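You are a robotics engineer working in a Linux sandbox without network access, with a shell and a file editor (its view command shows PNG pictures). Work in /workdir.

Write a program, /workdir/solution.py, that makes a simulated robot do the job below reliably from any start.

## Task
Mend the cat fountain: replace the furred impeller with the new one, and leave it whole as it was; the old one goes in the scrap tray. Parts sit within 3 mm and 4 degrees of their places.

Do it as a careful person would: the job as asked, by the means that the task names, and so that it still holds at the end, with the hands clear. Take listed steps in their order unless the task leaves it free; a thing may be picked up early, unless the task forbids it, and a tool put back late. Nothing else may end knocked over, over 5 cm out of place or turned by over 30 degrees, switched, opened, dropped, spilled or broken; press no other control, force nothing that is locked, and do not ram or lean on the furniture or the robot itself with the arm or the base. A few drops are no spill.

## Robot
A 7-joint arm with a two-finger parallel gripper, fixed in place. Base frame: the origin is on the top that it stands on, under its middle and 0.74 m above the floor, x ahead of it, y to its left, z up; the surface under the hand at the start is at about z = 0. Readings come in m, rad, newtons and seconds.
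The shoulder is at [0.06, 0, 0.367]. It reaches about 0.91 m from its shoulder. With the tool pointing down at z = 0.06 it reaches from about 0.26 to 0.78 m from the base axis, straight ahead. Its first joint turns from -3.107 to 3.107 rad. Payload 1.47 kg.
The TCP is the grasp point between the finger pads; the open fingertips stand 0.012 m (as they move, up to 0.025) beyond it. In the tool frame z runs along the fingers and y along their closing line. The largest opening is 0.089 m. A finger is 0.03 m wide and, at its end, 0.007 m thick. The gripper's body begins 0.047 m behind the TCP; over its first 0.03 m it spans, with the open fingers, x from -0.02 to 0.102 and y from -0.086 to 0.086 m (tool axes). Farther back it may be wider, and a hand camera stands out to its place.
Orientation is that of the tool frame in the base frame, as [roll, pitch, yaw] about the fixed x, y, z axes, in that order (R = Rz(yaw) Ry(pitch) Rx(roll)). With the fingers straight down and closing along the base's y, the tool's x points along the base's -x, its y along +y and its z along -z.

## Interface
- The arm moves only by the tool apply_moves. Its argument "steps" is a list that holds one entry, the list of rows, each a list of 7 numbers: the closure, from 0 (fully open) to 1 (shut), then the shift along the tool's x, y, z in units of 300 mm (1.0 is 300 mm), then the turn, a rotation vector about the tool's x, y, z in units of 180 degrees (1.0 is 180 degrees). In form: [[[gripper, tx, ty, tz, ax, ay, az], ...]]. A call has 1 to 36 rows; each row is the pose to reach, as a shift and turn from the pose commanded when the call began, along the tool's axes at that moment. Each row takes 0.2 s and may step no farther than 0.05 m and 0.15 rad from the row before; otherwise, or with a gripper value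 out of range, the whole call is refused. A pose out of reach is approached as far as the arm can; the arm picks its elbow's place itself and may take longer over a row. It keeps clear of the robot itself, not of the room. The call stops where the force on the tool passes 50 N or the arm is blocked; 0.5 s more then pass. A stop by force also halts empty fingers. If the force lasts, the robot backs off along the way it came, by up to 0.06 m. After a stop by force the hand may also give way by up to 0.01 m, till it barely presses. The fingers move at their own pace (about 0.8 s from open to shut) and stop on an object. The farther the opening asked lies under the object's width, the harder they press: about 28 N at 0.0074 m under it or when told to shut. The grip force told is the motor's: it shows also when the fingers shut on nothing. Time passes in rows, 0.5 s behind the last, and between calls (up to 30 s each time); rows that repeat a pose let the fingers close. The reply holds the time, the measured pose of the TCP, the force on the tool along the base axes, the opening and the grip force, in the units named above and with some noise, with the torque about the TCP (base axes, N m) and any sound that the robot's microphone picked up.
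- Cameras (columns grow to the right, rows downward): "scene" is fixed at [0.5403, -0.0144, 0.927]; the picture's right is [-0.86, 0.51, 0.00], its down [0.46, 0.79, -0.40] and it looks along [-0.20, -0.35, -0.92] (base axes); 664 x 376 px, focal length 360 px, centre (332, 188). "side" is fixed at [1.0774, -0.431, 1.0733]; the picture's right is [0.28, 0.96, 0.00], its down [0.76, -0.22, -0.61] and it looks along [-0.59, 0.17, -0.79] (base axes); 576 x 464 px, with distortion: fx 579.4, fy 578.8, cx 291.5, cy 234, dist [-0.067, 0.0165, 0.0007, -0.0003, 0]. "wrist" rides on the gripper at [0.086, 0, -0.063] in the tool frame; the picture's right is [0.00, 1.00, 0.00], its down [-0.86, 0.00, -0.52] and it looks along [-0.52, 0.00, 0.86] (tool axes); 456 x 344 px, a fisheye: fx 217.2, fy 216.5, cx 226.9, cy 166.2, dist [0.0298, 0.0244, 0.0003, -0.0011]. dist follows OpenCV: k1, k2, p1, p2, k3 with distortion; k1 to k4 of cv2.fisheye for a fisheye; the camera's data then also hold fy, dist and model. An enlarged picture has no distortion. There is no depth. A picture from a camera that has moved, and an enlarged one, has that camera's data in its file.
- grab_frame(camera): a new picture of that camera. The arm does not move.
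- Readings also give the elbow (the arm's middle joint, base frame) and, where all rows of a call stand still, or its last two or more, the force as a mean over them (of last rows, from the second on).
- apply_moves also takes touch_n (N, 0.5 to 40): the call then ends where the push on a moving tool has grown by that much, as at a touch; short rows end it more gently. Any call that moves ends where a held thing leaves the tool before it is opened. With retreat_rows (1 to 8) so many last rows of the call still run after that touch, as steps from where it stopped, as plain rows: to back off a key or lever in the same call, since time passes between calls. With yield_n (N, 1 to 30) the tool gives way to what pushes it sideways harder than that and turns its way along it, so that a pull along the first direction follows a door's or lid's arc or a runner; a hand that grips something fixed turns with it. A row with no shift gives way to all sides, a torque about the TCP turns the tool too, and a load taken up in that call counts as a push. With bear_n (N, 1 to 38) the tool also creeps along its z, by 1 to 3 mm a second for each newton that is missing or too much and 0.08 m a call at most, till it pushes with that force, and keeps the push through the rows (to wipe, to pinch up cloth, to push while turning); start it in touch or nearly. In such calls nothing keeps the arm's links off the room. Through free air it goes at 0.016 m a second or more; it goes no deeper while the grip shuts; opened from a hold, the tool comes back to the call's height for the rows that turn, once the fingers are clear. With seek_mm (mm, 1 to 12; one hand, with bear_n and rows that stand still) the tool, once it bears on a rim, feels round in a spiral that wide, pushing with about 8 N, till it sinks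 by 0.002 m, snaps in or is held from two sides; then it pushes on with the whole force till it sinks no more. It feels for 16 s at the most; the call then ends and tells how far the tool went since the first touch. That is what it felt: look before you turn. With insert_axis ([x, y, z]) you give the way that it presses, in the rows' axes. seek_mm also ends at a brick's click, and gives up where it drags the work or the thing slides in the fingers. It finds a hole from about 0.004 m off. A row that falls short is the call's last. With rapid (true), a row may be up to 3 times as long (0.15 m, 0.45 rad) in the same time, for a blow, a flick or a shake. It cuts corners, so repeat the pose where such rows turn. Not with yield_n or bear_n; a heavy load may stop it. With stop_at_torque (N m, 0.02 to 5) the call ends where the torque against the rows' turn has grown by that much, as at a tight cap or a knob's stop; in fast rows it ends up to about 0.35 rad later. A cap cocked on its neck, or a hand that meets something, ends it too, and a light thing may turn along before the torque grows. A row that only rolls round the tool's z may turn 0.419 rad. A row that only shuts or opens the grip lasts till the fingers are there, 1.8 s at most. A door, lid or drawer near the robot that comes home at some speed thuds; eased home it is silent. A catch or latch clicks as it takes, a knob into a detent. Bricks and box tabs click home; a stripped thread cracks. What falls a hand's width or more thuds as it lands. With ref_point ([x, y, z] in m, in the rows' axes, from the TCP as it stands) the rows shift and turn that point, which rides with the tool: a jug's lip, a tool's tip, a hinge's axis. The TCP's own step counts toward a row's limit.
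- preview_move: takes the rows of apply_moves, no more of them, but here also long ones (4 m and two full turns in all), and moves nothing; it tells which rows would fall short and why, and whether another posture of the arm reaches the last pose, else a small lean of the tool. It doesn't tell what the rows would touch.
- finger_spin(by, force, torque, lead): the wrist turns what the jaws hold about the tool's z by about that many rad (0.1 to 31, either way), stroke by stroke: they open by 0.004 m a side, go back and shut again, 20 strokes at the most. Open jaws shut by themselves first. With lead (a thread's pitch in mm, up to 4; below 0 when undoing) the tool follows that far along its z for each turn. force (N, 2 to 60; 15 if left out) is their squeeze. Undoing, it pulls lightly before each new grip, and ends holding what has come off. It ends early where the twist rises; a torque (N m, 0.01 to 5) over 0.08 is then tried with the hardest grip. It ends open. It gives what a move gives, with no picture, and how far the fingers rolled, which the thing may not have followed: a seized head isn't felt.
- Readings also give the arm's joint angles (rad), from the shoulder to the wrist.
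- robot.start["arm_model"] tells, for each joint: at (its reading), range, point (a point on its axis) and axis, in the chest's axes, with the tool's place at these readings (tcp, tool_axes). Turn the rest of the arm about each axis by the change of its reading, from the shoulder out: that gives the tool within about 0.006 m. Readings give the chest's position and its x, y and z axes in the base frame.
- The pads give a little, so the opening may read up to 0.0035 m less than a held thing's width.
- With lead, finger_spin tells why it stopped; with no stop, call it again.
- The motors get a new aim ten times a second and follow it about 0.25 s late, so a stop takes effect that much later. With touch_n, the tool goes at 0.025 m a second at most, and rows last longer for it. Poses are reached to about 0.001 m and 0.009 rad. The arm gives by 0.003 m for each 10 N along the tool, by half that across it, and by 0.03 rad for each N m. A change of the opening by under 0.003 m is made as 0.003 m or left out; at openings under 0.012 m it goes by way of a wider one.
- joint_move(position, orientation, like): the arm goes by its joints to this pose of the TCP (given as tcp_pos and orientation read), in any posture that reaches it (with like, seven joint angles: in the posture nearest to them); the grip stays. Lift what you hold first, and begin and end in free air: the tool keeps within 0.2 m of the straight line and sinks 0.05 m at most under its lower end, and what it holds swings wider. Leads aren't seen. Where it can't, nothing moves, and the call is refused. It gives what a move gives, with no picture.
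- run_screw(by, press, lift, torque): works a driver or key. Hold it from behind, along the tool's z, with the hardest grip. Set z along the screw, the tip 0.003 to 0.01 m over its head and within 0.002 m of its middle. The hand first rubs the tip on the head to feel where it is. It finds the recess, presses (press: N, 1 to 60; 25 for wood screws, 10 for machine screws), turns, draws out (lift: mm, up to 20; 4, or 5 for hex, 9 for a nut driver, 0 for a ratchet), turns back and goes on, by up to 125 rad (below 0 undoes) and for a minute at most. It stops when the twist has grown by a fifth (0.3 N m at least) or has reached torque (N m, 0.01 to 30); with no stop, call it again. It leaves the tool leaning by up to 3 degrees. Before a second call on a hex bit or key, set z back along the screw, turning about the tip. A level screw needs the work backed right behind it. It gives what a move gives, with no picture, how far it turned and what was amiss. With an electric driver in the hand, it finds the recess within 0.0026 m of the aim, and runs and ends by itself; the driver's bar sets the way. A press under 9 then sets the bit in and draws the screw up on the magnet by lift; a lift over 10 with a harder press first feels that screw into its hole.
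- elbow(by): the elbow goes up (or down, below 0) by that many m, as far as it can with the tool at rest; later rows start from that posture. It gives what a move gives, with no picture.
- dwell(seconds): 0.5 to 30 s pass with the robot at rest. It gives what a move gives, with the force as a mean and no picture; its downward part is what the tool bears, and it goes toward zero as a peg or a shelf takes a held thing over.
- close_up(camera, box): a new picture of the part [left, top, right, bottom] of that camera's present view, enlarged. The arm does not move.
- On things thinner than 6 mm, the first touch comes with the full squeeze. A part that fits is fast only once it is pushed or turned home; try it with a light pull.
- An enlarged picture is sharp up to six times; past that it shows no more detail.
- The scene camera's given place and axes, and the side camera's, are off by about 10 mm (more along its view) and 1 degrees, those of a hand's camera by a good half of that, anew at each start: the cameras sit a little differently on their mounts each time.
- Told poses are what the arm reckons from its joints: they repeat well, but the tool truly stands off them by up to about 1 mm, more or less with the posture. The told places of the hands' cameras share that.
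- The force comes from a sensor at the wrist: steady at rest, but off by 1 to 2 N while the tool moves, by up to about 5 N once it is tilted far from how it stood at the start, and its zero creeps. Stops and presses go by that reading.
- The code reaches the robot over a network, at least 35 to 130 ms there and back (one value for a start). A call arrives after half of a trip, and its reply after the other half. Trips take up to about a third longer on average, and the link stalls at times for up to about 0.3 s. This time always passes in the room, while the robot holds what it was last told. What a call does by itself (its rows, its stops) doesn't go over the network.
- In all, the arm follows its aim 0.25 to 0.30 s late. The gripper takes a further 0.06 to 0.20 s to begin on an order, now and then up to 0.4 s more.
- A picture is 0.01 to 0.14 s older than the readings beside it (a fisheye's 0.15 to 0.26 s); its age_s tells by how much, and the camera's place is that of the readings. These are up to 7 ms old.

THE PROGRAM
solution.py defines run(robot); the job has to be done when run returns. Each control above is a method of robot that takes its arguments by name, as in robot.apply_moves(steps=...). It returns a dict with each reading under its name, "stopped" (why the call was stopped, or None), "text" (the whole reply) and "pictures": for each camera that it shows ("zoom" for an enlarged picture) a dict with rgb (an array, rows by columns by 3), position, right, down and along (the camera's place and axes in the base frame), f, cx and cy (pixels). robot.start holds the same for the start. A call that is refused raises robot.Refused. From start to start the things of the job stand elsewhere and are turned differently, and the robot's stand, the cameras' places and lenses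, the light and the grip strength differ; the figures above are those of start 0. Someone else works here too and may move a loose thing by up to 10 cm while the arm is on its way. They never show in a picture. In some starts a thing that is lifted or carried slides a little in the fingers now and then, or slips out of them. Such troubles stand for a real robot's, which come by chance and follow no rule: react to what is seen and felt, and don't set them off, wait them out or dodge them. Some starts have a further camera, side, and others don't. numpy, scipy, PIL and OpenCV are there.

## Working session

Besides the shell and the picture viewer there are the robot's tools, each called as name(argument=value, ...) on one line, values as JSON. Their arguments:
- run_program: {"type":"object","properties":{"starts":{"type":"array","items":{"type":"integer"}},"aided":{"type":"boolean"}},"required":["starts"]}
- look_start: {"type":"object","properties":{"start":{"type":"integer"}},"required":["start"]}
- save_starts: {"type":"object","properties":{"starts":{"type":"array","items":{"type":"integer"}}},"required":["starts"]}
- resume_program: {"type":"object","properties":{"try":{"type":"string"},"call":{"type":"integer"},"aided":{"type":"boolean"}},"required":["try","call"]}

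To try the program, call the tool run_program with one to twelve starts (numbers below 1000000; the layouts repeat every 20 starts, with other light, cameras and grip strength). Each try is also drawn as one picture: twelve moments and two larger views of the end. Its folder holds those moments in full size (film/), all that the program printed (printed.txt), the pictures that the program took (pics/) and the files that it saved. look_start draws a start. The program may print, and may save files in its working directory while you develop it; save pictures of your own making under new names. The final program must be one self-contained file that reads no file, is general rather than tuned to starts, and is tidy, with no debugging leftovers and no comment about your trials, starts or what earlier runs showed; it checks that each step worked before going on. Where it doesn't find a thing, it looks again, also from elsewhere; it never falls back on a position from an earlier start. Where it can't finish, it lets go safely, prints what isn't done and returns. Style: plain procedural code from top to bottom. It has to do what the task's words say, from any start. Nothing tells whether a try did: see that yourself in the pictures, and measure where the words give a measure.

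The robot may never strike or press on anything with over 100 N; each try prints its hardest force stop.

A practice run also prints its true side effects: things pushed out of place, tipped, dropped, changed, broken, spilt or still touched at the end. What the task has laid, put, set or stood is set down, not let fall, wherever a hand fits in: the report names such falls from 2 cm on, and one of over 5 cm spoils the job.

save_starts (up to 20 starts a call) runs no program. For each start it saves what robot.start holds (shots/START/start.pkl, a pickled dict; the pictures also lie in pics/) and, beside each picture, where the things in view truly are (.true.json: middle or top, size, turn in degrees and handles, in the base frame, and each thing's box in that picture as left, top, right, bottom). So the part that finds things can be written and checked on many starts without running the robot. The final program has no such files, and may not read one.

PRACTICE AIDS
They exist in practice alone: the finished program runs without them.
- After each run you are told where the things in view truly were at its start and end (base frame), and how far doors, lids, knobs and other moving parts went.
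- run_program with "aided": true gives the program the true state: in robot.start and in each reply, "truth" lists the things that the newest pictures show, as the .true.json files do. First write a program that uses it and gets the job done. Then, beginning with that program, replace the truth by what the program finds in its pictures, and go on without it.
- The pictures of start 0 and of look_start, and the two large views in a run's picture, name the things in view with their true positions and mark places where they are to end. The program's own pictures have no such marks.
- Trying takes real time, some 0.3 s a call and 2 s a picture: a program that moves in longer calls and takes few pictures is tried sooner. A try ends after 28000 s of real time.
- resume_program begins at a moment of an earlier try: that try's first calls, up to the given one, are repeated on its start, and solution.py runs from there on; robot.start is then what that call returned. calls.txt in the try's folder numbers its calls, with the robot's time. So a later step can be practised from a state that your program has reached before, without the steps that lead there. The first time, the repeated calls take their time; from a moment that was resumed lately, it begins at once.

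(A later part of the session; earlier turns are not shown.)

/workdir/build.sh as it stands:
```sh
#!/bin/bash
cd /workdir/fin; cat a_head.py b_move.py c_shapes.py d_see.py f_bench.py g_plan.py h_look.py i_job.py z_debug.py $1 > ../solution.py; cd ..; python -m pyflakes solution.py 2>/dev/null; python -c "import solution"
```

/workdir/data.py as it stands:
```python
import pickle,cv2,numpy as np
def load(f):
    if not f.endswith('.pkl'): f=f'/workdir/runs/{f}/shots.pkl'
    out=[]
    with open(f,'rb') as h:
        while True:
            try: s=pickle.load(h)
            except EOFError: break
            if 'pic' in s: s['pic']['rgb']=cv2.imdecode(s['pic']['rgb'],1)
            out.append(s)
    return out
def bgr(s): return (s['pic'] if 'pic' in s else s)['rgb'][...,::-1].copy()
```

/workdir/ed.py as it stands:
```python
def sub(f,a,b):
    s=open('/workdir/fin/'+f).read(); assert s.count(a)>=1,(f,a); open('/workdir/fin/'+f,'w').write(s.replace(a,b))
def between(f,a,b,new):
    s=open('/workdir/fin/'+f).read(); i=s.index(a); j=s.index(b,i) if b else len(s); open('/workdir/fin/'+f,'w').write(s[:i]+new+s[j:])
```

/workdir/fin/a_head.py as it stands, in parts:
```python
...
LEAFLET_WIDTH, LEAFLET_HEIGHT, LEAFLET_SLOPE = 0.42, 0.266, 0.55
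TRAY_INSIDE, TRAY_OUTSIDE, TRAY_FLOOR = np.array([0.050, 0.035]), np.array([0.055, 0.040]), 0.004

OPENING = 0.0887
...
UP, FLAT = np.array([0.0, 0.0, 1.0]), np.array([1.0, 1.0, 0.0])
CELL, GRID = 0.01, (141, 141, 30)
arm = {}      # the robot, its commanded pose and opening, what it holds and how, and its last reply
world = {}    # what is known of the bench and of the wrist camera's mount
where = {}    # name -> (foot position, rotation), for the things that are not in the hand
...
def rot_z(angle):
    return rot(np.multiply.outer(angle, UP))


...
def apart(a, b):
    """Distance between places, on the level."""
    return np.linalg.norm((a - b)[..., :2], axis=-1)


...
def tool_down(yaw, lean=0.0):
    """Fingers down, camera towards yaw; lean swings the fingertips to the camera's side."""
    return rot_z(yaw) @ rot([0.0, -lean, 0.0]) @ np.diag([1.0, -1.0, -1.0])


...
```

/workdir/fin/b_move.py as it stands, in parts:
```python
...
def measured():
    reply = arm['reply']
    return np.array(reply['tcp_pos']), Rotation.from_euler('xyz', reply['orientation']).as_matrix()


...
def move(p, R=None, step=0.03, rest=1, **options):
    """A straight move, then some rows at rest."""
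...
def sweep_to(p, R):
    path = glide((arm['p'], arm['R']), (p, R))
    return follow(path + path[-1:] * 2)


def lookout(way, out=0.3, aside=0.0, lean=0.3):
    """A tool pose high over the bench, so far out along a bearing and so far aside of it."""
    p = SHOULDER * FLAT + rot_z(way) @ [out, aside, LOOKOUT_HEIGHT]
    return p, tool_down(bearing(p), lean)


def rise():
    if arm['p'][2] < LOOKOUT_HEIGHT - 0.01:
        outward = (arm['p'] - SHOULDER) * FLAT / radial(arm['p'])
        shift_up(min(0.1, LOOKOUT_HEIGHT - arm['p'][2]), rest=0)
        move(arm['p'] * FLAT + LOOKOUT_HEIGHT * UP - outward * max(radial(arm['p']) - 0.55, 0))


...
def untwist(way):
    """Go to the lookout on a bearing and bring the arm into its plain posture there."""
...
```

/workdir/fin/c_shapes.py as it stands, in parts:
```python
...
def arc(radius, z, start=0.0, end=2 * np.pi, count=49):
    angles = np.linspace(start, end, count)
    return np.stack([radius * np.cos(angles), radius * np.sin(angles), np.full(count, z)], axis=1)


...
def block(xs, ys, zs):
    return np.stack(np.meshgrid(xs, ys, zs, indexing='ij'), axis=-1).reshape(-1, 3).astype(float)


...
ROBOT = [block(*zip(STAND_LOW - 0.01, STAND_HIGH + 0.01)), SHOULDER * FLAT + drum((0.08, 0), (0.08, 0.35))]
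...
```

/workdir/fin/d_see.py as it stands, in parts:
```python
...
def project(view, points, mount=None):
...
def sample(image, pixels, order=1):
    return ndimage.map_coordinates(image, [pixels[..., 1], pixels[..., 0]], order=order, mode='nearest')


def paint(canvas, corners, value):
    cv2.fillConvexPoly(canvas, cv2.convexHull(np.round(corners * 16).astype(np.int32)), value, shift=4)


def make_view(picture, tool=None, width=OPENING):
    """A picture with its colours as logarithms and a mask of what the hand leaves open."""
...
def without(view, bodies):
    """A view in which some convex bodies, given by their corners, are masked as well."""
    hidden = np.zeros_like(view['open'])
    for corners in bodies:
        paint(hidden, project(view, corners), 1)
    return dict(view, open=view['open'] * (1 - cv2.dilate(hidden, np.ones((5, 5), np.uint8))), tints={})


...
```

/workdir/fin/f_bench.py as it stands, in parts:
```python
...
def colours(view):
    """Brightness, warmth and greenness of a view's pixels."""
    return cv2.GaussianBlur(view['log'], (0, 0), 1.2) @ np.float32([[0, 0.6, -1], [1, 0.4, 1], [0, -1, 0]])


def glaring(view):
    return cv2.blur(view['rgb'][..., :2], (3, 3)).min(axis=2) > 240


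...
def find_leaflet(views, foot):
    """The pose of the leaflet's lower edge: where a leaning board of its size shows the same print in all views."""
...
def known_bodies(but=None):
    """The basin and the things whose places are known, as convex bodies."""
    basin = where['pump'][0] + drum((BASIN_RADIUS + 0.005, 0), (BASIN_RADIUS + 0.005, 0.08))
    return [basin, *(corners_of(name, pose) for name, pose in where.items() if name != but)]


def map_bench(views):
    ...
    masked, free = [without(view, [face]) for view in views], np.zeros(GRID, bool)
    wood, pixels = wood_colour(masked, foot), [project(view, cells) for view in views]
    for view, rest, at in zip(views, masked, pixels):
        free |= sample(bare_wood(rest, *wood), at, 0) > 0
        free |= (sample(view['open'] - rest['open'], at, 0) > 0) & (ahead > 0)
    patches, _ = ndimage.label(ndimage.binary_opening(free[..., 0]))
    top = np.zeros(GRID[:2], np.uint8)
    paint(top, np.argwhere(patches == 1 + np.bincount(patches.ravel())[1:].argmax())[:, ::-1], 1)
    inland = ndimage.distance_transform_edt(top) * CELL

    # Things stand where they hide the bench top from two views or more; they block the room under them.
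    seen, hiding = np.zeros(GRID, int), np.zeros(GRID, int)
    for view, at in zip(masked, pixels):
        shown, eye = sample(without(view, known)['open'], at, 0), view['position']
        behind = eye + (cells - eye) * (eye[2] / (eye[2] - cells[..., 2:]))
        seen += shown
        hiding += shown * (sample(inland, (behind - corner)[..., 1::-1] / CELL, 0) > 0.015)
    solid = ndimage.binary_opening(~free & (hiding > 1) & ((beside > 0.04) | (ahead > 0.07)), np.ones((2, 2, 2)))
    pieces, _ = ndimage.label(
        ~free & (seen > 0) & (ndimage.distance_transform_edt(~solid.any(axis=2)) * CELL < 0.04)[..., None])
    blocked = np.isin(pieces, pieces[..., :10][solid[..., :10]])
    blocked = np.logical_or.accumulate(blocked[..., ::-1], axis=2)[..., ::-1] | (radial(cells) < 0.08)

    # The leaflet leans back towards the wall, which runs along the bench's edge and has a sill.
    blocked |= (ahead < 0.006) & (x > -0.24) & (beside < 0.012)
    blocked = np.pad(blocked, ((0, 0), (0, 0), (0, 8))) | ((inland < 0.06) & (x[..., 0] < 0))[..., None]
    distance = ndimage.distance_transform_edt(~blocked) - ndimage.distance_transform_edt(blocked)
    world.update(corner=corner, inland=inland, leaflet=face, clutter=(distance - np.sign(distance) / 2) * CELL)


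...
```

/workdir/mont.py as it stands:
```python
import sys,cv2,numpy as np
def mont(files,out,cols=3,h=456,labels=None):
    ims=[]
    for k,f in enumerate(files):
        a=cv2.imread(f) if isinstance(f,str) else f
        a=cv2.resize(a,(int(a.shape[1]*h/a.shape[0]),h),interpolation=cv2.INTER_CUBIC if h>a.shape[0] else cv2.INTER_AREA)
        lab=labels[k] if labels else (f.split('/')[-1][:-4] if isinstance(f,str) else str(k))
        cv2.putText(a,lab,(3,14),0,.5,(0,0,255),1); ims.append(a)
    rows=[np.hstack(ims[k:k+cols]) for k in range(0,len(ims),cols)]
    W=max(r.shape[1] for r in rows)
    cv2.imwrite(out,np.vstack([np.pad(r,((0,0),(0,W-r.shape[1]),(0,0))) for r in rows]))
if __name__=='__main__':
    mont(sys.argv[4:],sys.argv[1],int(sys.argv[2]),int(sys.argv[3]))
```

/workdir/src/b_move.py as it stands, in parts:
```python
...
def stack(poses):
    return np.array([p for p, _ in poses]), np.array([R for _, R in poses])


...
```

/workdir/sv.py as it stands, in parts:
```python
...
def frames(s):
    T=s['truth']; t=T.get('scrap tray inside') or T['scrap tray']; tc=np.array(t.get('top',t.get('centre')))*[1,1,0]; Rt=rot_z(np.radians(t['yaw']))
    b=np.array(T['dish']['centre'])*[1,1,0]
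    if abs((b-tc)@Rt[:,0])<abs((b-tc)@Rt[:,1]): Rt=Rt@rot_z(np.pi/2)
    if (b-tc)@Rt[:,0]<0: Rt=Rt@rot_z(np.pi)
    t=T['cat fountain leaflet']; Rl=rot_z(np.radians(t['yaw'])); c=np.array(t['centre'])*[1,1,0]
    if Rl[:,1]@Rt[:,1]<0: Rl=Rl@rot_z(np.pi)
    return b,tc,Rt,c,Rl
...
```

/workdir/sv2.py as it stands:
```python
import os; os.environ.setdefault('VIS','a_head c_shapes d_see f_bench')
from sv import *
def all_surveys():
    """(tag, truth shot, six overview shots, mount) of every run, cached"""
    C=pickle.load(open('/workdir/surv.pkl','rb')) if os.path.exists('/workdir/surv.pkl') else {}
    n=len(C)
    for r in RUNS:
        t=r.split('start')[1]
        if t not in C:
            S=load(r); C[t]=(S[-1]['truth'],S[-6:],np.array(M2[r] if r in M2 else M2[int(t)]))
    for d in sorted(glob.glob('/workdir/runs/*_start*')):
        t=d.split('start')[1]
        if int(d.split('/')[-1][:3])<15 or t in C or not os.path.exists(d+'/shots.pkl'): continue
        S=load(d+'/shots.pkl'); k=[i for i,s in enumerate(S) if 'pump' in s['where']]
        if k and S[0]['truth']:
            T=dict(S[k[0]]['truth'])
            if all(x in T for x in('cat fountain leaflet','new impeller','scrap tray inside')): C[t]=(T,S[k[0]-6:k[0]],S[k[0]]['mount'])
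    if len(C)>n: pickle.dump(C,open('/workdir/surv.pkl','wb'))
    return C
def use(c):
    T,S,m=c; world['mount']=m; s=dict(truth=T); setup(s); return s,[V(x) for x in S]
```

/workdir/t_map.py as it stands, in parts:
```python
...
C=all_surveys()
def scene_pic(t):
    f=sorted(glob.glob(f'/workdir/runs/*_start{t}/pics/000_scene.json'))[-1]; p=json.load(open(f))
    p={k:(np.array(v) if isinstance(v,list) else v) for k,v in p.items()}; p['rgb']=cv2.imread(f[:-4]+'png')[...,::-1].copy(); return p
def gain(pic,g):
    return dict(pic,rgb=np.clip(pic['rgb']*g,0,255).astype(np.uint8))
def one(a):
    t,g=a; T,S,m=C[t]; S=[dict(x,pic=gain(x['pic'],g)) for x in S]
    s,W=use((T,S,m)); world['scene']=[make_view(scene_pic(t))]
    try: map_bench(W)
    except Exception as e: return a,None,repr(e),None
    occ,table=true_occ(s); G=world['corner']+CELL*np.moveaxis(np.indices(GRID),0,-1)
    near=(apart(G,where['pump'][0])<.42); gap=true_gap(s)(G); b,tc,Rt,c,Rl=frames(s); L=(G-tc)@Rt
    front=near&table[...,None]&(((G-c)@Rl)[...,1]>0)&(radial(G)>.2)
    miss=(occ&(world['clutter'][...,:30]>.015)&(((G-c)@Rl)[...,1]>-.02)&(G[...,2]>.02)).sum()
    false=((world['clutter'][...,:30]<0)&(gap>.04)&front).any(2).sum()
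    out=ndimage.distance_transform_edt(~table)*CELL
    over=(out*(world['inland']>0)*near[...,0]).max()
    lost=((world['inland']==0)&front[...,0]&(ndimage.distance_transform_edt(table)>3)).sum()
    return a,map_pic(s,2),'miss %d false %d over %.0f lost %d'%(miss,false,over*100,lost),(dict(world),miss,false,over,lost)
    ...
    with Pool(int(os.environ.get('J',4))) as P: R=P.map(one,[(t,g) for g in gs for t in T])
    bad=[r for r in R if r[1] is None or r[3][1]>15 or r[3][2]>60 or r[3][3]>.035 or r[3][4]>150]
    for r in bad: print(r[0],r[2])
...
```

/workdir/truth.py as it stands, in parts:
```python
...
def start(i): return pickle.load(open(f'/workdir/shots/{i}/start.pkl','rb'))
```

```bash
cd /workdir && cp fin/f_bench.py /tmp/f_bench_old.py && python - <<'E'
from ed import *
between('f_bench.py','def glaring','def find_leaflet','''def glaring(view):
    """Mask of the pixels that are too bright to tell their colour."""
    return np.all(cv2.blur(view['rgb'], (3, 3)) > [246, 212, 150], axis=2) & (view['open'] > 0)


def wood_colour(views, places):
    """Lines for the warmth and greenness of the bench by its brightness, from places that are mostly bare."""
    seen = []
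    for view in views:
        pixels = project(view, places)
        pixels = np.round(pixels[sample(view['open'] * ~glaring(view), pixels, 0) > 0]).astype(int)
        seen.append(colours(view)[pixels[:, 1], pixels[:, 0]])
    seen = np.vstack(seen)
    light = np.stack([np.ones(len(seen)), seen[:, 0]], axis=1)
    miss = seen[:, 1:] - np.median(seen[:, 1:], axis=0)
    for tolerance in (0.08, 0.06, 0.05, 0.04):
        near = np.abs(miss).max(axis=1) < tolerance
        lines = np.linalg.lstsq(light[near], seen[near, 1:], rcond=None)[0]
        miss = seen[:, 1:] - light @ lines
    return lines


def bare_wood(view, lines):
    """Mask of the pixels that show the bare bench."""
    colour, unknown = colours(view), (view['open'] == 0) | glaring(view)
    warm, green = np.moveaxis(colour[..., 1:] - lines[0] - colour[..., :1] * lines[1], -1, 0)
    shade = np.clip(np.percentile(colour[..., 0], 70) - colour[..., 0], 0, 1)
    likely = ((warm > -0.035 - 0.6 * shade * abs(lines[1, 0])) & (warm < 0.12 + 0.2 * shade)
              & (np.abs(green) < 0.04 + 0.04 * shade))
    labels = np.where(likely, cv2.GC_PR_FGD, cv2.GC_PR_BGD).astype(np.uint8)
    labels[unknown | (np.abs(green) > 0.15) | (warm < -0.25)] = cv2.GC_BGD
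    layers = np.dstack([colour[..., 0] * 60 - 120, warm * 400 + 128, green * 400 + 128]) * ~unknown[..., None]
    if np.sum(labels == cv2.GC_PR_FGD) > 100:
        cv2.grabCut(np.clip(layers, 0, 255).astype(np.uint8), labels, None, np.zeros((1, 65)), np.zeros((1, 65)), 2,
                    cv2.GC_INIT_WITH_MASK)
    return labels == cv2.GC_PR_FGD


def open_bench(view, lines, pixels):
    """Which pixels lie well within the bare wood, and which within wood or glare."""
    wood = bare_wood(view, lines)
    either = cv2.morphologyEx(np.uint8(wood | glaring(view)), cv2.MORPH_CLOSE, np.ones((2, 2)))
    either = cv2.erode(either, np.ones((3, 3)))
    return sample(either * wood, pixels, 0) > 0, sample(either, pixels, 0) > 0


''')
between('f_bench.py',"    masked, free = [","    top = np.zeros",'''    bare = np.vstack([foot * FLAT + arc(radius, 0.0, count=150) for radius in (0.12, 0.135, 0.15, 0.17)]
                     + [edge + block(np.linspace(-0.15, 0.03, 20), (-0.27, -0.25, 0.25, 0.27), [0]) @ R.T])
    masked, scenes = ([without(view, [face]) for view in group] for group in (views, world['scene']))
    lines, pixels = wood_colour(masked, bare), [project(view, cells) for view in views]
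    wood, free = np.any([open_bench(view, lines, at) for view, at in zip(masked, pixels)], axis=0)
    for view, rest, at in zip(views, masked, pixels):
        free |= (sample(view['open'] - rest['open'], at, 0) > 0) & (ahead > 0)

    # Glare may be the floor's as well; it counts as bench top only where the scene camera agrees.
    lines = wood_colour(scenes, bare)
    agreed = np.all([open_bench(view, lines, project(view, cells[:, :, 0]))[1] for view in scenes], axis=0)
    patches, _ = ndimage.label(ndimage.binary_opening(wood[..., 0] | (free[..., 0] & agreed)))
''')
E
sed -i 's/r\[3\]\[1\]>15 or r\[3\]\[2\]>60/r[3][1]>45 or r[3][2]>200/' t_map.py; time J=2 G="1 1.5" python t_map.py
```

```text
('44', 1.0) miss 0 false 609 over 6 lost 0
('42', 1.0) miss 23 false 204 over 2 lost 0
('54', 1.0) miss 55 false 58 over 0 lost 0
('101', 1.0) miss 0 false 209 over 1 lost 0
('104', 1.0) miss 0 false 292 over 1 lost 0
('106', 1.0) miss 0 false 248 over 2 lost 0
('43', 1.5) miss 16 false 271 over 0 lost 237
('49', 1.5) miss 62 false 52 over 1 lost 0
('52', 1.5) miss 30 false 65 over 1 lost 281
('53', 1.5) miss 13 false 833 over 6 lost 60
('55', 1.5) miss 48 false 135 over 27 lost 0
('59', 1.5) miss 0 false 299 over 0 lost 0
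('21', 1.5) miss 34 false 56 over 21 lost 0
('47', 1.5) miss 59 false 93 over 0 lost 0
('54', 1.5) miss 60 false 16 over 27 lost 0
('100', 1.5) miss 42 false 36 over 7 lost 0
('101', 1.5) miss 93 false 18 over 1 lost 0
('103', 1.5) miss 56 false 174 over 16 lost 0
('104', 1.5) miss 0 false 309 over 1 lost 5
('107', 1.5) miss 0 false 227 over 0 lost 0
('109', 1.5) miss 7 false 169 over 1 lost 384
('106', 1.5) miss 30 false 221 over 0 lost 0
('110', 1.5) Stuck('the leaflet was not found')
('111', 1.5) miss 68 false 183 over 0 lost 0
('112', 1.5) miss 265 false 133 over 0 lost 305
('113', 1.5) miss 55 false 230 over 0 lost 0
sum [2.02100000e+03 9.01800000e+03 1.41554446e+00 1.92000000e+03] 26 of 74
real	2m30.311s
user	4m40.496s
sys	0m5.157s
```

View /workdir/v1.png

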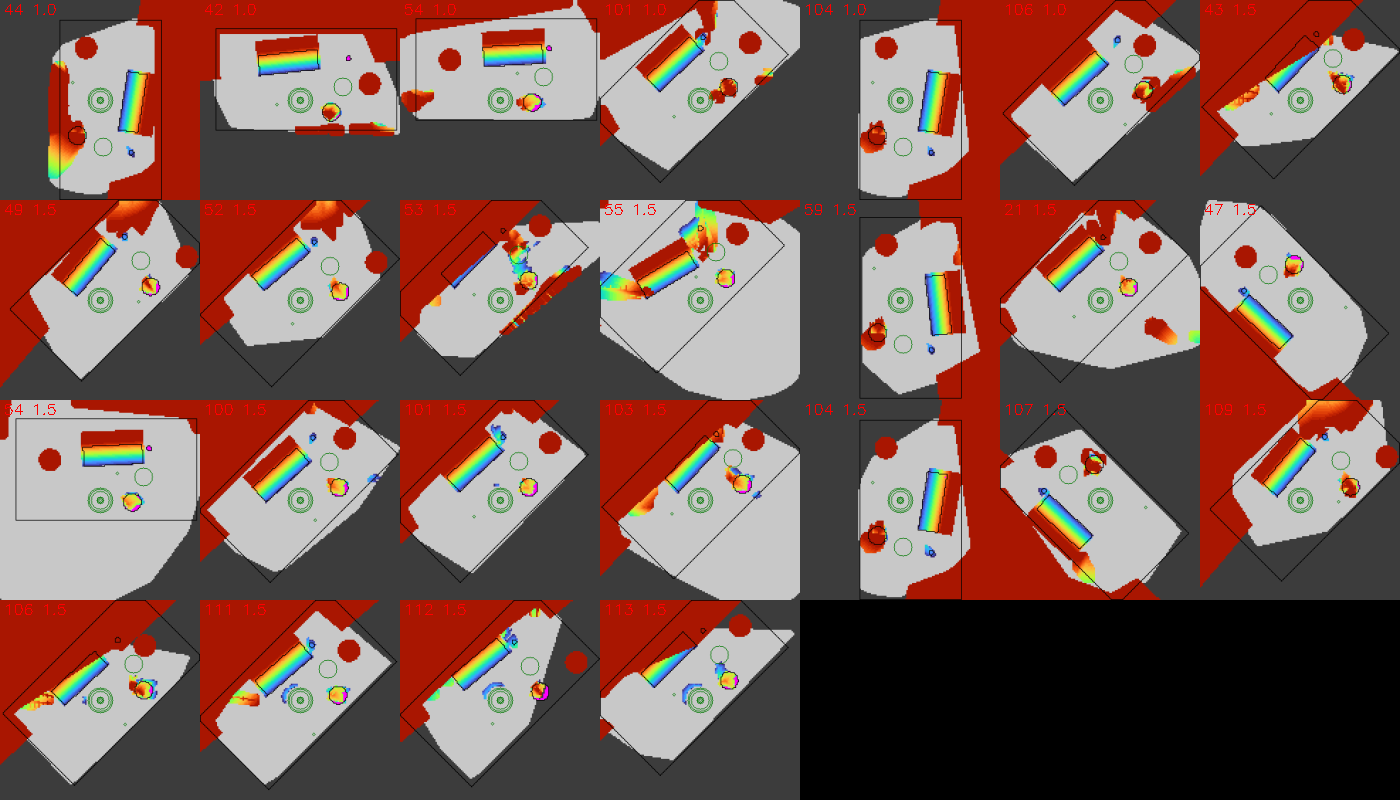

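```bash
cd /workdir && python - <<'E'
from ed import *
between('f_bench.py','def open_bench','def find_leaflet','''def find_bench(cells, evidence, R):
    """How far places lie ahead of the bench's back edge, from evidence for bench top and the leaflet's rotation."""
    best = (-np.inf, None)
    for turn in rot_z(np.arange(-0.6, 0.6, 0.01)):
        ahead = cells @ (turn @ R)[:, 0]
        ahead -= ahead.min()
        votes = np.bincount(np.round(ahead / CELL).astype(int).ravel(), evidence.ravel())
        score = np.convolve(votes, np.ones(round(BENCH_DEPTH / CELL)), 'valid')
        if score.max() > best[0]:
            best = score.max(), ahead - (score.argmax() - 0.5) * CELL
    return best[1]


''')
between('f_bench.py',"    masked, scenes = (","    inland = ndimage",'''    masked, scenes = ([without(view, [face]) for view in group] for group in (views, world['scene']))
    free, evidence = np.zeros(GRID, bool), np.zeros(GRID[:2])
    for group in (masked, scenes):
        lines = wood_colour(group, bare)
        for view in group:
            at, wood, glare = project(view, cells), bare_wood(view, lines), glaring(view)
            telling = without(view, known)['open'] * ~glare
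            evidence += sample((2.0 * wood - 1) * telling, at[:, :, 0], 0) / np.sqrt(len(group))
            if view['on hand']:
                clear = cv2.morphologyEx(np.uint8(wood | glare), cv2.MORPH_CLOSE, np.ones((2, 2)))
                free |= sample(cv2.erode(clear, np.ones((3, 3))), at, 0) > 0
    pixels = [project(view, cells) for view in views]
    for view, rest, at in zip(views, masked, pixels):
        free |= (sample(view['open'] - rest['open'], at, 0) > 0) & (ahead > 0)
    from_wall = find_bench(cells[:, :, 0], evidence + 0.3 * (evidence > 0), R)
    strip = (from_wall > 0) & (from_wall < BENCH_DEPTH)
    patches, _ = ndimage.label(ndimage.binary_opening(free[..., 0] & strip))
    top = np.zeros(GRID[:2], np.uint8)
    paint(top, np.argwhere(patches == 1 + np.bincount(patches.ravel())[1:].argmax())[:, ::-1], 1)
''')
sub('f_bench.py',"((inland < 0.06) & (x[..., 0] < 0))[..., None]","(from_wall < 0.06)[..., None]")
sub('a_head.py',"TRAY_INSIDE,","BENCH_DEPTH = 0.72\nTRAY_INSIDE,")
E
grep -n BENCH_DEPTH fin/a_head.py; time J=2 G="1 1.5" python t_map.py
```

```text
35:BENCH_DEPTH = 0.72
('44', 1.0) miss 0 false 304 over 0 lost 0
('47', 1.0) miss 428 false 65 over 0 lost 522
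('54', 1.0) miss 55 false 58 over 0 lost 0
('101', 1.0) miss 0 false 196 over 0 lost 202
('104', 1.0) miss 0 false 286 over 0 lost 0
('106', 1.0) miss 0 false 220 over 0 lost 0
('110', 1.0) miss 1570 false 27 over 8 lost 853
('112', 1.0) miss 290 false 76 over 0 lost 475
('41', 1.5) miss 907 false 27 over 0 lost 713
('49', 1.5) miss 62 false 46 over 1 lost 0
('53', 1.5) miss 13 false 334 over 0 lost 60
('55', 1.5) miss 0 false 1211 over 27 lost 825
('58', 1.5) miss 25 false 97 over 1 lost 241
('59', 1.5) miss 0 false 305 over 0 lost 0
('21', 1.5) miss 34 false 56 over 0 lost 326
('47', 1.5) miss 602 false 88 over 0 lost 571
('54', 1.5) miss 60 false 328 over 27 lost 68
('101', 1.5) miss 93 false 18 over 2 lost 0
('103', 1.5) miss 1592 false 46 over 8 lost 801
('104', 1.5) miss 0 false 304 over 0 lost 0
('107', 1.5) miss 0 false 227 over 0 lost 0
('110', 1.5) Stuck('the leaflet was not found')
('111', 1.5) miss 68 false 183 over 0 lost 0
('112', 1.5) miss 1532 false 89 over 0 lost 741
('113', 1.5) miss 55 false 781 over 24 lost 312
sum [8.42400000e+03 9.23900000e+03 1.04182469e+00 6.80000000e+03] 25 of 74
real	3m4.930s
user	5m30.720s
sys	0m8.124s
```

View /workdir/v1.png

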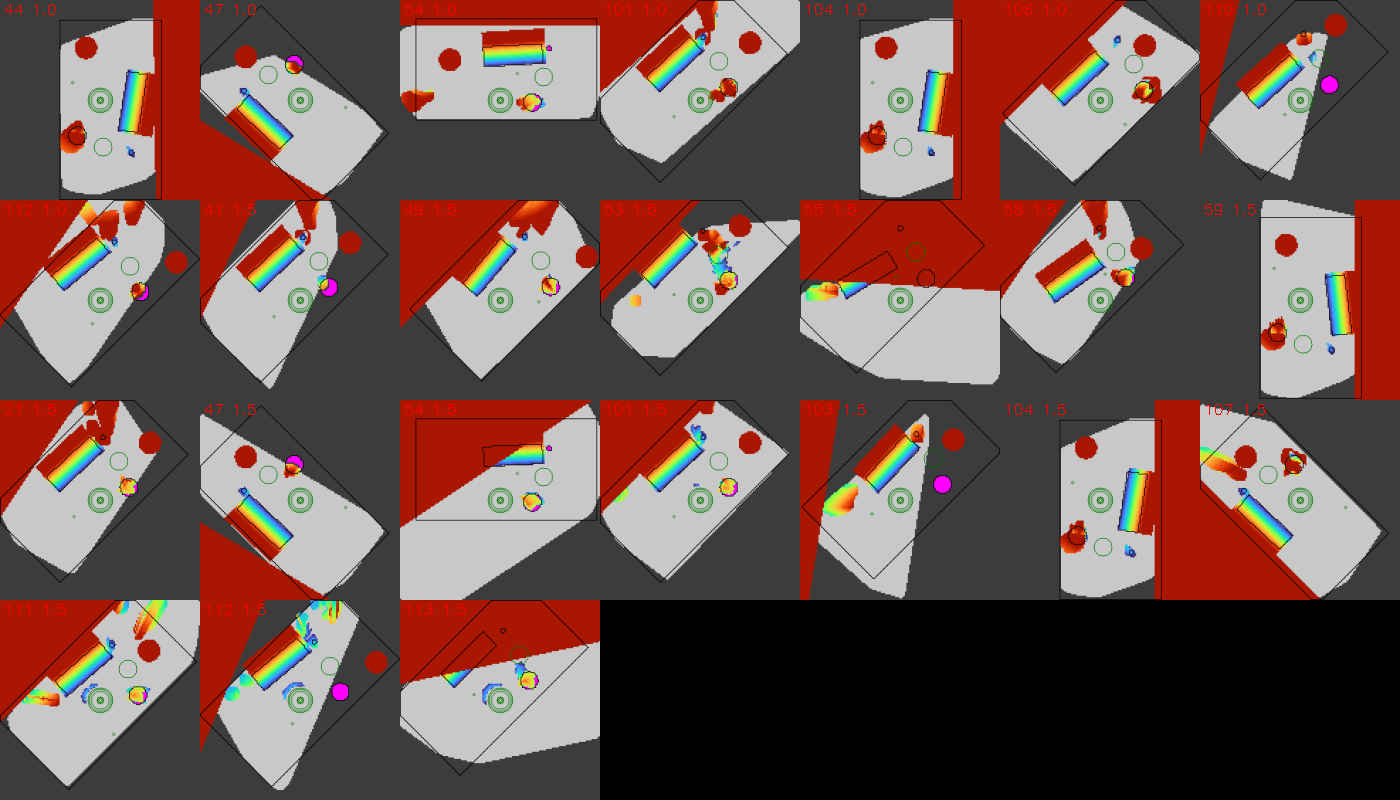

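```bash
cd /workdir && cat > t_ev.py <<'E'
from t_map import *
def ev(a):
    t,g=a; T,S,m=C[t]; S=[dict(x,pic=gain(x['pic'],g)) for x in S]
    s,views=use((T,S,m)); foot=where['pump'][0]
    corner = (foot - CELL * (np.array(GRID) // 2)) * FLAT
    cells = (corner + CELL * np.moveaxis(np.indices(GRID), 0, -1))[:,:,0]
    known = ROBOT + known_bodies()
    try: edge, R = find_leaflet([without(view, known) for view in views], foot)
    except Stuck: return None
    face = edge + np.array([[-z * LEAFLET_SLOPE, y, z] for z in (0, LEAFLET_HEIGHT) for y in np.linspace(-1, 1, 9) * (LEAFLET_WIDTH / 2 + 0.005)]) @ R.T
    bare = np.vstack([foot * FLAT + arc(radius, 0.0, count=150) for radius in (0.12, 0.135, 0.15, 0.17)] + [edge + block(np.linspace(-0.15, 0.03, 20), (-0.27, -0.25, 0.25, 0.27), [0]) @ R.T])
    out=[]
    for group in (views,[make_view(scene_pic(t))]):
        group=[without(v,[face]) for v in group]; lines=wood_colour(group,bare)
        for v in group:
            at=project(v,cells); o=sample(without(v,known)['open'],at,0)>0
            out.append(np.where(o,np.where(sample(np.uint8(glaring(v)),at,0)>0,2,np.where(sample(np.uint8(bare_wood(v,lines)),at,0)>0,1,-1)),0).astype(np.int8))
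    b,tc,Rt,c,Rl=frames(s)
    return dict(a=a,E=np.array(out),cells=cells,R=R,edge=edge,foot=foot,true=((cells-tc)@Rt)[...,1]+.41)
if __name__=='__main__':
    with Pool(2) as P: R=[r for r in P.map(ev,[(t,g) for g in (1,1.5) for t in C]) if r]
    pickle.dump(R,open('ev.pkl','wb'))
E
time python t_ev.py; cat > t_ev2.py <<'E'
import pickle,numpy as np,cv2,sys
from mont import mont
R=pickle.load(open('ev.pkl','rb')); ims=[];L=[]
for r in R:
    if '%s:%g'%r['a'] in sys.argv[1:]:
        for E in (r['E'][:6],r['E'][6:]):
            n=np.maximum((E!=0).sum(0),1); im=np.dstack([(E==2).sum(0)/n,(E==1).sum(0)/n,(E==-1).sum(0)/n])*255
            im=cv2.resize(im.astype(np.uint8),None,fx=2,fy=2,interpolation=0); m=cv2.resize(np.uint8((r['true']>0)&(r['true']<.72)),None,fx=2,fy=2,interpolation=0)
            cv2.drawContours(im,cv2.findContours(m,cv2.RETR_LIST,cv2.CHAIN_APPROX_NONE)[0],-1,(255,255,255),1); ims.append(im); L.append('%s:%g'%r['a'])
mont(ims,'v1.png',8,175,L)
E
python t_ev2.py 47:1 101:1 110:1 112:1 44:1 54:1 114:1 115:1 55:1.5 54:1.5 103:1.5 113:1.5 21:1.5 112:1.5 53:1.5 41:1.5
```

```text
real	2m14.261s
user	4m4.864s
sys	0m8.449s
```

View /workdir/v1.png

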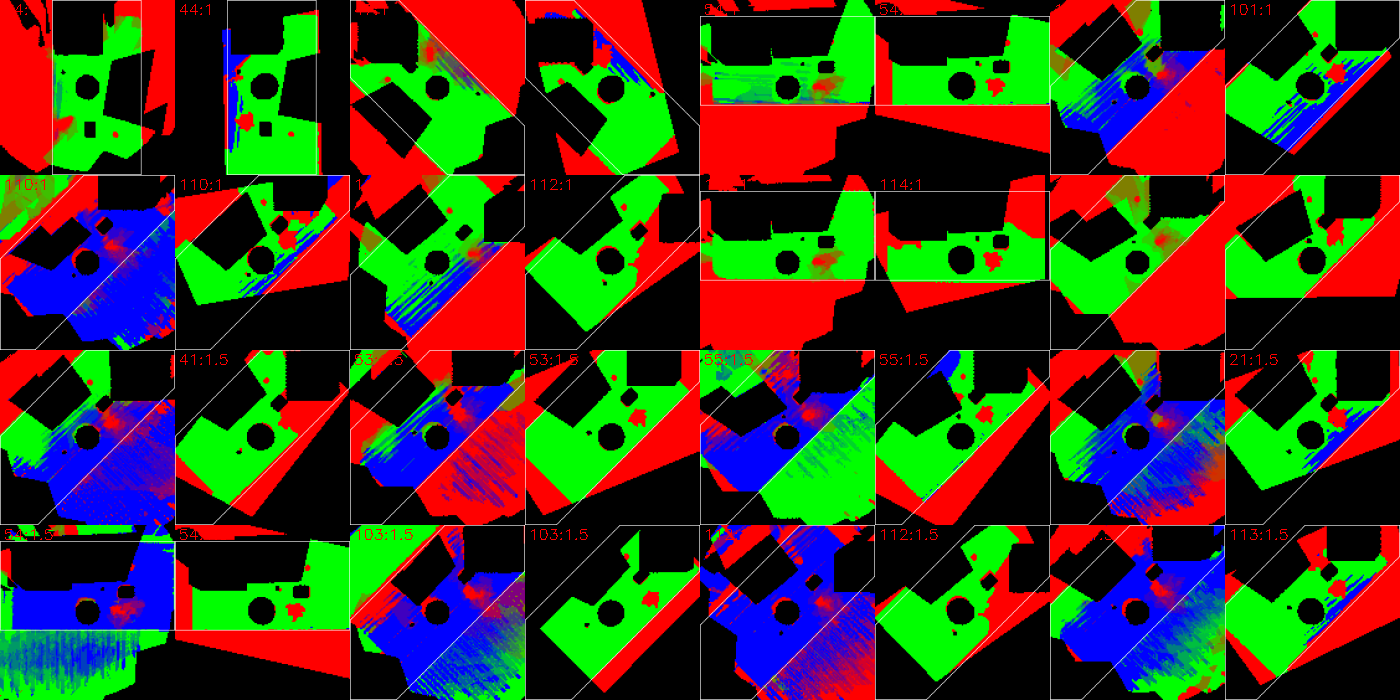

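```bash
cd /workdir && cat > t_ev3.py <<'E'
from vis import *
R_=pickle.load(open('ev.pkl','rb'))
def find_front(cells, evidence, foot, R):
    best = (-np.inf, None)
    for turn in rot_z(np.arange(-0.6, 0.6, 0.01)):
        ahead = (cells - foot) @ (turn @ R)[:, 0]
        rows, score = np.clip(np.round(ahead / CELL).astype(int), 0, 60).ravel(), 0
        for votes in evidence:
            total, count = (np.convolve(np.bincount(rows, x.ravel(), 61), np.ones(4), 'valid')[1:-1] for x in (votes, votes!=0))
            mean = total / (count + 1)
            score = score + (mean[:-4] - mean[4:]) * np.minimum(count[:-4], count[4:])
        if score.max() > best[0]:
            best = score.max(), (score.argmax() + 4.5) * CELL - ahead
    return best
for r in R_:
    E=r['E'].astype(float); E[E==2]=float(os.environ.get('GL',1))
    ev=[e.sum(0)/np.maximum((e!=0).sum(0),1) for e in (E[:6],E[6:])]
    sc,inside=find_front(r['cells'],ev,r['foot'],r['R'])
    err=(inside-(.72-r['true']))[apart(r['cells'],r['foot'])<.45]
    if np.abs(err).max()>.02 or sc<200: print(r['a'],'score %.0f err %.3f %.3f'%(sc,err.min(),err.max()))
E
python t_ev3.py
```

```text
('40', 1) score 887 err -0.044 -0.014
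('41', 1) score 1311 err -0.021 -0.016
('50', 1) score 1055 err 0.006 0.020
('52', 1) score 979 err -0.020 0.007
('47', 1) score 938 err -0.033 -0.032
('102', 1) score 1307 err -0.022 -0.022
('108', 1) score 1283 err -0.022 -0.007
('110', 1) score 654 err -0.031 -0.023
('111', 1) score 1451 err -0.026 -0.017
('112', 1) score 960 err -0.029 -0.024
('113', 1) score 1447 err -0.021 -0.008
('115', 1) score 1215 err -0.020 -0.016
('40', 1.5) score 699 err -0.051 -0.047
('41', 1.5) score 846 err -0.021 -0.016
('50', 1.5) score 960 err 0.006 0.020
('56', 1.5) score 1105 err -0.024 -0.016
('47', 1.5) score 750 err -0.033 -0.032
('101', 1.5) score 827 err 0.003 0.021
('102', 1.5) score 717 err -0.022 -0.022
('111', 1.5) score 909 err -0.022 -0.021
('112', 1.5) score 567 err -0.029 -0.024
('113', 1.5) score 776 err -0.031 -0.018
('115', 1.5) score 1328 err -0.020 -0.016
```

```bash
cd /workdir && sed -i 's/for votes in evidence:/for votes,wt in zip(evidence,(1,float(os.environ.get("WT",1)))):/; s/score = score + (mean/score = score + wt*(mean/; s/+ 4.5) \* CELL/+ 5) * CELL/; s/>.02 or sc<200/>.022 or sc<100/' t_ev3.py; WT=.5 python t_ev3.py; echo; WT=.25 python t_ev3.py
```

```text
('40', 1) score 648 err -0.039 -0.009
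('110', 1) score 343 err -0.026 -0.018
('40', 1.5) score 388 err -0.039 -0.009
('44', 1.5) score 158 err -0.028 0.010
('101', 1.5) score 404 err 0.008 0.026
('112', 1.5) score 357 err -0.024 -0.019
('113', 1.5) score 389 err -0.025 0.006

('110', 1) score 198 err -0.034 0.010
('44', 1.5) score 98 err -0.258 -0.180
('101', 1.5) score 192 err 0.008 0.026
```

```bash
cd /workdir && python - <<'E'
from ed import *
between('f_bench.py','def find_bench','def find_leaflet','''def find_front(cells, evidence, R):
    """How far places lie behind the bench's front edge: the straight step in each camera's evidence for bench top."""
    best = (-np.inf, None)
    for turn in rot_z(np.arange(-0.6, 0.6, 0.01)) @ R:
        ahead = (cells - where['pump'][0]) @ turn[:, 0]
        rows, score = np.clip(np.round(ahead / CELL).astype(int), 0, 60).ravel(), 0
        for votes, weight in zip(evidence, (2, 1)):
            total, count = (np.convolve(np.bincount(rows, layer.ravel(), 61), np.ones(4), 'valid')[1:-1]
                            for layer in (votes, votes != 0))
            mean = total / (count + 1)
            score = score + weight * (mean[:-4] - mean[4:]) * np.minimum(count[:-4], count[4:])
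        if score.max() > best[0]:
            best = score.max(), (score.argmax() + 5) * CELL - ahead
    return best[1]


def through_wood(views, bare, known, cells):
    """Where some view shows bare wood or glare through the cells, and the views' vote for bench top under them."""
    lines, free, votes = wood_colour(views, bare), np.zeros(GRID, bool), []
    for view in views:
        pixels, wood = project(view, cells), np.uint8(bare_wood(view, lines) | glaring(view))
        wood = cv2.morphologyEx(wood, cv2.MORPH_CLOSE, np.ones((2, 2)))
        free |= sample(cv2.erode(wood, np.ones((3, 3))), pixels, 0) > 0
        votes.append(sample((2.0 * wood - 1) * without(view, known)['open'], pixels[:, :, 0], 0))
    return free, np.sum(votes, axis=0) / np.maximum(np.count_nonzero(votes, axis=0), 1)


''')
between('f_bench.py',"    masked, scenes = (","    top = np.zeros",'''    masked, pixels = [without(view, [face]) for view in views], [project(view, cells) for view in views]
    free, evidence = through_wood(masked, bare, known, cells)
    _, scene_evidence = through_wood([without(world['scene'], [face])], bare, known, cells)
    from_front = find_front(cells[:, :, 0], (evidence, scene_evidence), R)
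    for view, rest, at in zip(views, masked, pixels):
        free |= (sample(view['open'] - rest['open'], at, 0) > 0) & (ahead > 0)
    patches, _ = ndimage.label(ndimage.binary_opening(free[..., 0] & (from_front > 0) & (from_front < BENCH_DEPTH)))
''')
sub('f_bench.py',"(from_wall < 0.06)[..., None]","(from_front > BENCH_DEPTH - 0.06)[..., None]")
E
sed -i "s/world\['scene'\]=\[make_view(scene_pic(t))\]/world['scene']=make_view(scene_pic(t))/" t_map.py;  time J=2 G="1 1.5" python t_map.py
```

```text
('44', 1.0) miss 0 false 304 over 0 lost 0
('54', 1.0) miss 55 false 58 over 0 lost 0
('104', 1.0) miss 0 false 286 over 0 lost 0
('106', 1.0) miss 0 false 214 over 0 lost 0
('49', 1.5) miss 62 false 46 over 1 lost 0
('53', 1.5) miss 13 false 334 over 0 lost 60
('55', 1.5) miss 48 false 49 over 1 lost 0
('59', 1.5) miss 0 false 305 over 0 lost 0
('47', 1.5) miss 59 false 93 over 0 lost 0
('54', 1.5) miss 60 false 16 over 1 lost 0
('101', 1.5) miss 93 false 18 over 2 lost 0
('103', 1.5) miss 56 false 160 over 0 lost 0
('104', 1.5) miss 0 false 309 over 0 lost 0
('107', 1.5) miss 0 false 227 over 0 lost 0
('110', 1.5) Stuck('the leaflet was not found')
('111', 1.5) miss 68 false 183 over 0 lost 0
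('113', 1.5) miss 55 false 135 over 0 lost 0
sum [1.7770000e+03 7.3980000e+03 1.2236068e-01 7.5000000e+01] 17 of 74
real	2m51.855s
user	5m18.757s
sys	0m5.862s
```

View /workdir/v1.png

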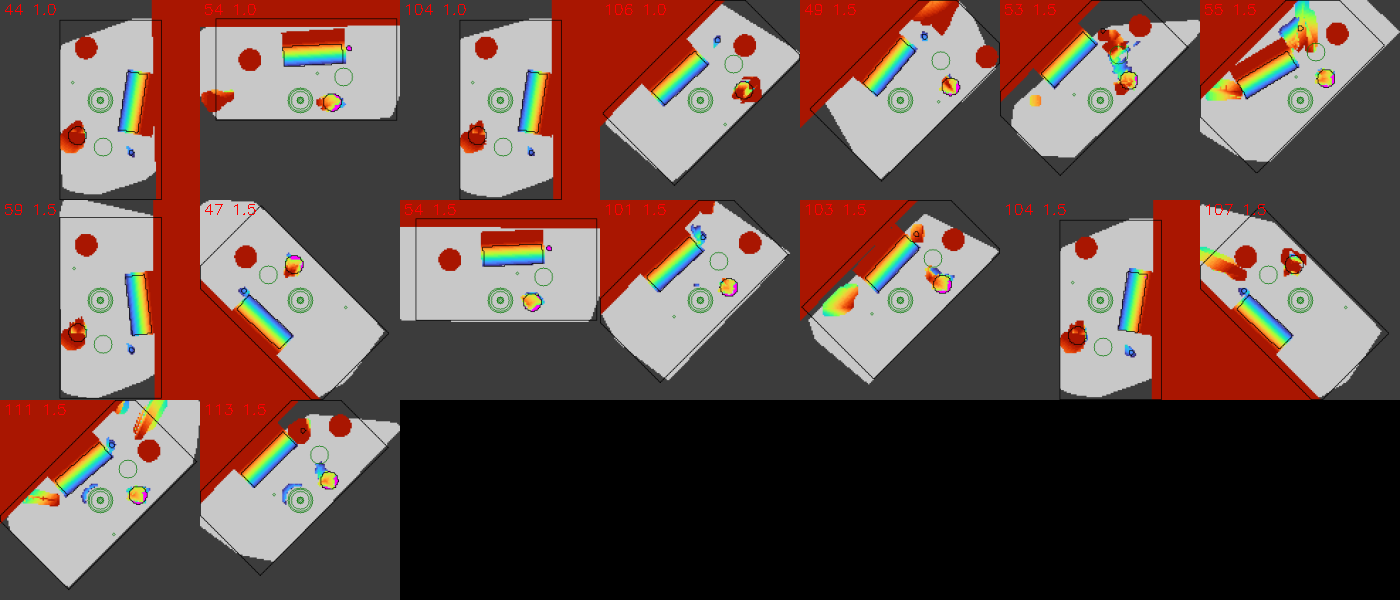

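```bash
cd /workdir && cat > fin/zz_probe.py <<'E'


def run(robot):
    arm.update(robot=robot, reply=robot.start, width=OPENING, held=None)
    arm['p'], arm['R'] = measured()
    def show(tag):
        r = arm['reply']; print(tag, r['t'], r['tcp_pos'], np.round(r['joint angles'], 2).tolist(), r['elbow'], r['stopped'], [l for l in r['text'].split('\n') if 'elbow' in l and not l.startswith('elbow:')])
    def up(by):
        try:
            arm['reply'] = robot.elbow(by=by); show('elbow %g' % by)
        except robot.Refused as e: print('refused', e)
    way = -1.45
    untwist(way); show('lookout')
    p = np.array([0.124, -0.561, 0.178])
    sweep_to(p + 0.12 * UP, tool_down(way + 2.1))
    for roll in (2.1, 0.7, -0.7, -2.1):
        move(p, tool_down(way + roll), rest=2)
    show('rolled'); up(0.3); up(0.3)
    rise()
    for place in ((.5, -0.15, 0.4), (.52, 0.0, 0.45), (.5, 0.15, 0.4), (0.3, 0.15, 0.2), (0.26, 0.0, 0.1), (0.3, -0.15, 0.2)):
        sweep_to(*lookout(way, *place)); show(place)
    up(0.3)
    sweep_to(np.array([0.097, -0.2976, 0.2]), tool_down(way - .7)); show('tray'); up(0.3)
    sweep_to(np.array([0.097, -0.2976, 0.2]), tool_down(way + 2.2)); show('tray'); up(0.05); up(0.3)
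    sweep_to(np.array([0.097, -0.2976, 0.2]), tool_down(way - 2.2)); show('tray'); up(0.3)
    print(robot.start['arm_model'])
E
./build.sh zz_probe.py
```

```text
(no output)
```

run_program(starts=[108])

```text
start 108: the program ran to its end; ended at 65 s after 27 calls; force stops 0; side effects: none; picture: runs/019_start108/film.png
truly, at the start (base frame, m): fountain basin middle [0.121, -0.569, 0.036], turned 70.0 degrees; new impeller middle [0.333, -0.626, 0.014], turned -17.0 degrees; drinking dish middle [0.121, -0.569, 0.079], turned 70.0 degrees; flower spout middle [0.121, -0.569, 0.108], turned 70.0 degrees; scrap tray inside top [0.08, -0.19, 0.004], turned -90.0 degrees; cat fountain leaflet middle [-0.141, -0.5, 0.133], turned 80.0 degrees; jade cutting middle [0.26, -0.27, 0.094], turned -73.0 degrees; scrap tray middle [0.08, -0.19, 0.011], turned 90.0 degrees
truly, at the end (base frame, m): fountain basin middle [0.121, -0.569, 0.036], turned 70.0 degrees; new impeller middle [0.333, -0.626, 0.014], turned -17.0 degrees; drinking dish middle [0.121, -0.569, 0.079], turned 70.0 degrees; flower spout middle [0.121, -0.569, 0.108], turned 70.0 degrees; scrap tray inside top [0.08, -0.19, 0.004], turned -90.0 degrees; jade cutting middle [0.26, -0.27, 0.094], turned -73.0 degrees; scrap tray middle [0.08, -0.19, 0.011], turned 90.0 degrees; cedar ring middle [-0.12, -0.15, 0.008], turned 179.0 degrees; cat fountain leaflet middle [-0.141, -0.5, 0.133], turned 80.0 degrees
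, 2.02] [0.0989, -0.1821, 0.6] None []
(0.5, -0.15, 0.4) 33.5 [-0.0285, -0.5147, 0.4095] [-1.43, -0.15, -0.29, 2.1, -0.07, 0.78, 0.05] [0.0461, -0.0072, 0.6639] None []
(0.52, 0.0, 0.45) 35.5 [0.1229, -0.516, 0.4097] [-1.26, -0.18, -0.18, 2.16, -0.05, 0.71, 0.04] [0.0502, -0.0001, 0.6649] None []
(0.5, 0.15, 0.4) 37.5 [0.2695, -0.4781, 0.41] [-1.09, -0.15, -0.06, 2.1, -0.01, 0.78, 0.0] [0.0611, -0.0101, 0.6649] None []
(0.3, 0.15, 0.2) 39.8 [0.2447, -0.2794, 0.4105] [-1.06, -0.67, 0.05, 2.44, 0.04, 1.17, -0.04] [-0.0059, 0.1239, 0.63] None []
(0.26, 0.0, 0.1) 42.3 [0.0912, -0.2581, 0.4101] [-1.64, -0.87, 0.12, 2.51, 0.11, 1.4, -0.12] [0.08, 0.189, 0.596] None []
(0.3, -0.15, 0.2) 44.3 [-0.0528, -0.316, 0.4104] [-1.88, -0.66, -0.02, 2.44, -0.02, 1.17, 0.01] [0.1021, 0.132, 0.631] None []
elbow 0.3 45.3 [-0.0529, -0.3163, 0.4103] [-1.88, -0.66, -0.02, 2.44, -0.02, 1.17, 0.01] [0.1021, 0.132, 0.631] None []
tray 47.9 [0.0971, -0.2976, 0.1999] [-1.77, -0.38, 0.35, 2.8, 0.19, 0.71, 0.56] [0.09, 0.0591, 0.6569] None []
elbow 0.3 48.8 [0.0969, -0.2976, 0.2001] [-1.77, -0.38, 0.35, 2.8, 0.19, 0.71, 0.55] [0.09, 0.0591, 0.6569] None []
tray 54.5 [0.097, -0.2974, 0.1999] [-1.3, -0.37, -0.16, 2.81, -0.09, 0.7, -2.13] [0.036, 0.0529, 0.6589] None []
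elbow 0.05 55.4 [0.097, -0.2975, 0.1999] [-1.3, -0.37, -0.16, 2.81, -0.09, 0.7, -2.13] [0.036, 0.0529, 0.6589] None []
elbow 0.3 56.3 [0.097, -0.2975, 0.1999] [-1.3, -0.37, -0.16, 2.81, -0.09, 0.7, -2.13] [0.036, 0.0529, 0.6589] None []
tray 64.2 [0.0973, -0.2975, 0.2002] [-2.03, -0.44, 0.63, 2.79, 0.38, 0.75, 1.92] [0.126, 0.063, 0.6499] None []
elbow 0.3 65.3 [0.0973, -0.2975, 0.2002] [-1.85, -0.4, 0.44, 2.8, 0.26, 0.72, 2.01] [0.1011, 0.0601, 0.6561] None []
{'at': [-1.80362, -0.34715, 0.10036, 2.24257, 0.03665, 1.2439, 1.42035], 'range': [[-3.05433, 3.05433], [-2.02458, 2.05949], [-3.05433, 3.05433], [-0.05236, 3.15905], [-3.05433, 3.05433], [-1.65806, 3.10669], [-3.05433, 3.05433]], 'point': [[0.06, 0.0, 0.0], [0.06, 0.0, 0.0], [0.083, 0.097, 0.2756], [0.0768, 0.048, 0.2933], [0.0274, -0.2978, 0.257], [0.0274, -0.2978, 0.257], [0.0161, -0.373, 0.1601]], 'axis': [[0.0, 0.0, 1.0], [0.973, -0.2307, 0.0], [0.0785, 0.3311, 0.9403], [0.9899, -0.1378, -0.0341], [-0.1415, -0.9367, -0.3203], [0.9888, -0.1495, 0.0006], [0.0005, -0.0009, -1.0]], 'slides': [False, False, False, False, False, False, False], 'tcp': [0.0161, -0.3731, 0.0103], 'tool_axes': [[-1.0, -0.0004, -0.0005], [-0.0004, 1.0, -0.0009], [0.0005, -0.0009, -1.0]]}
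```

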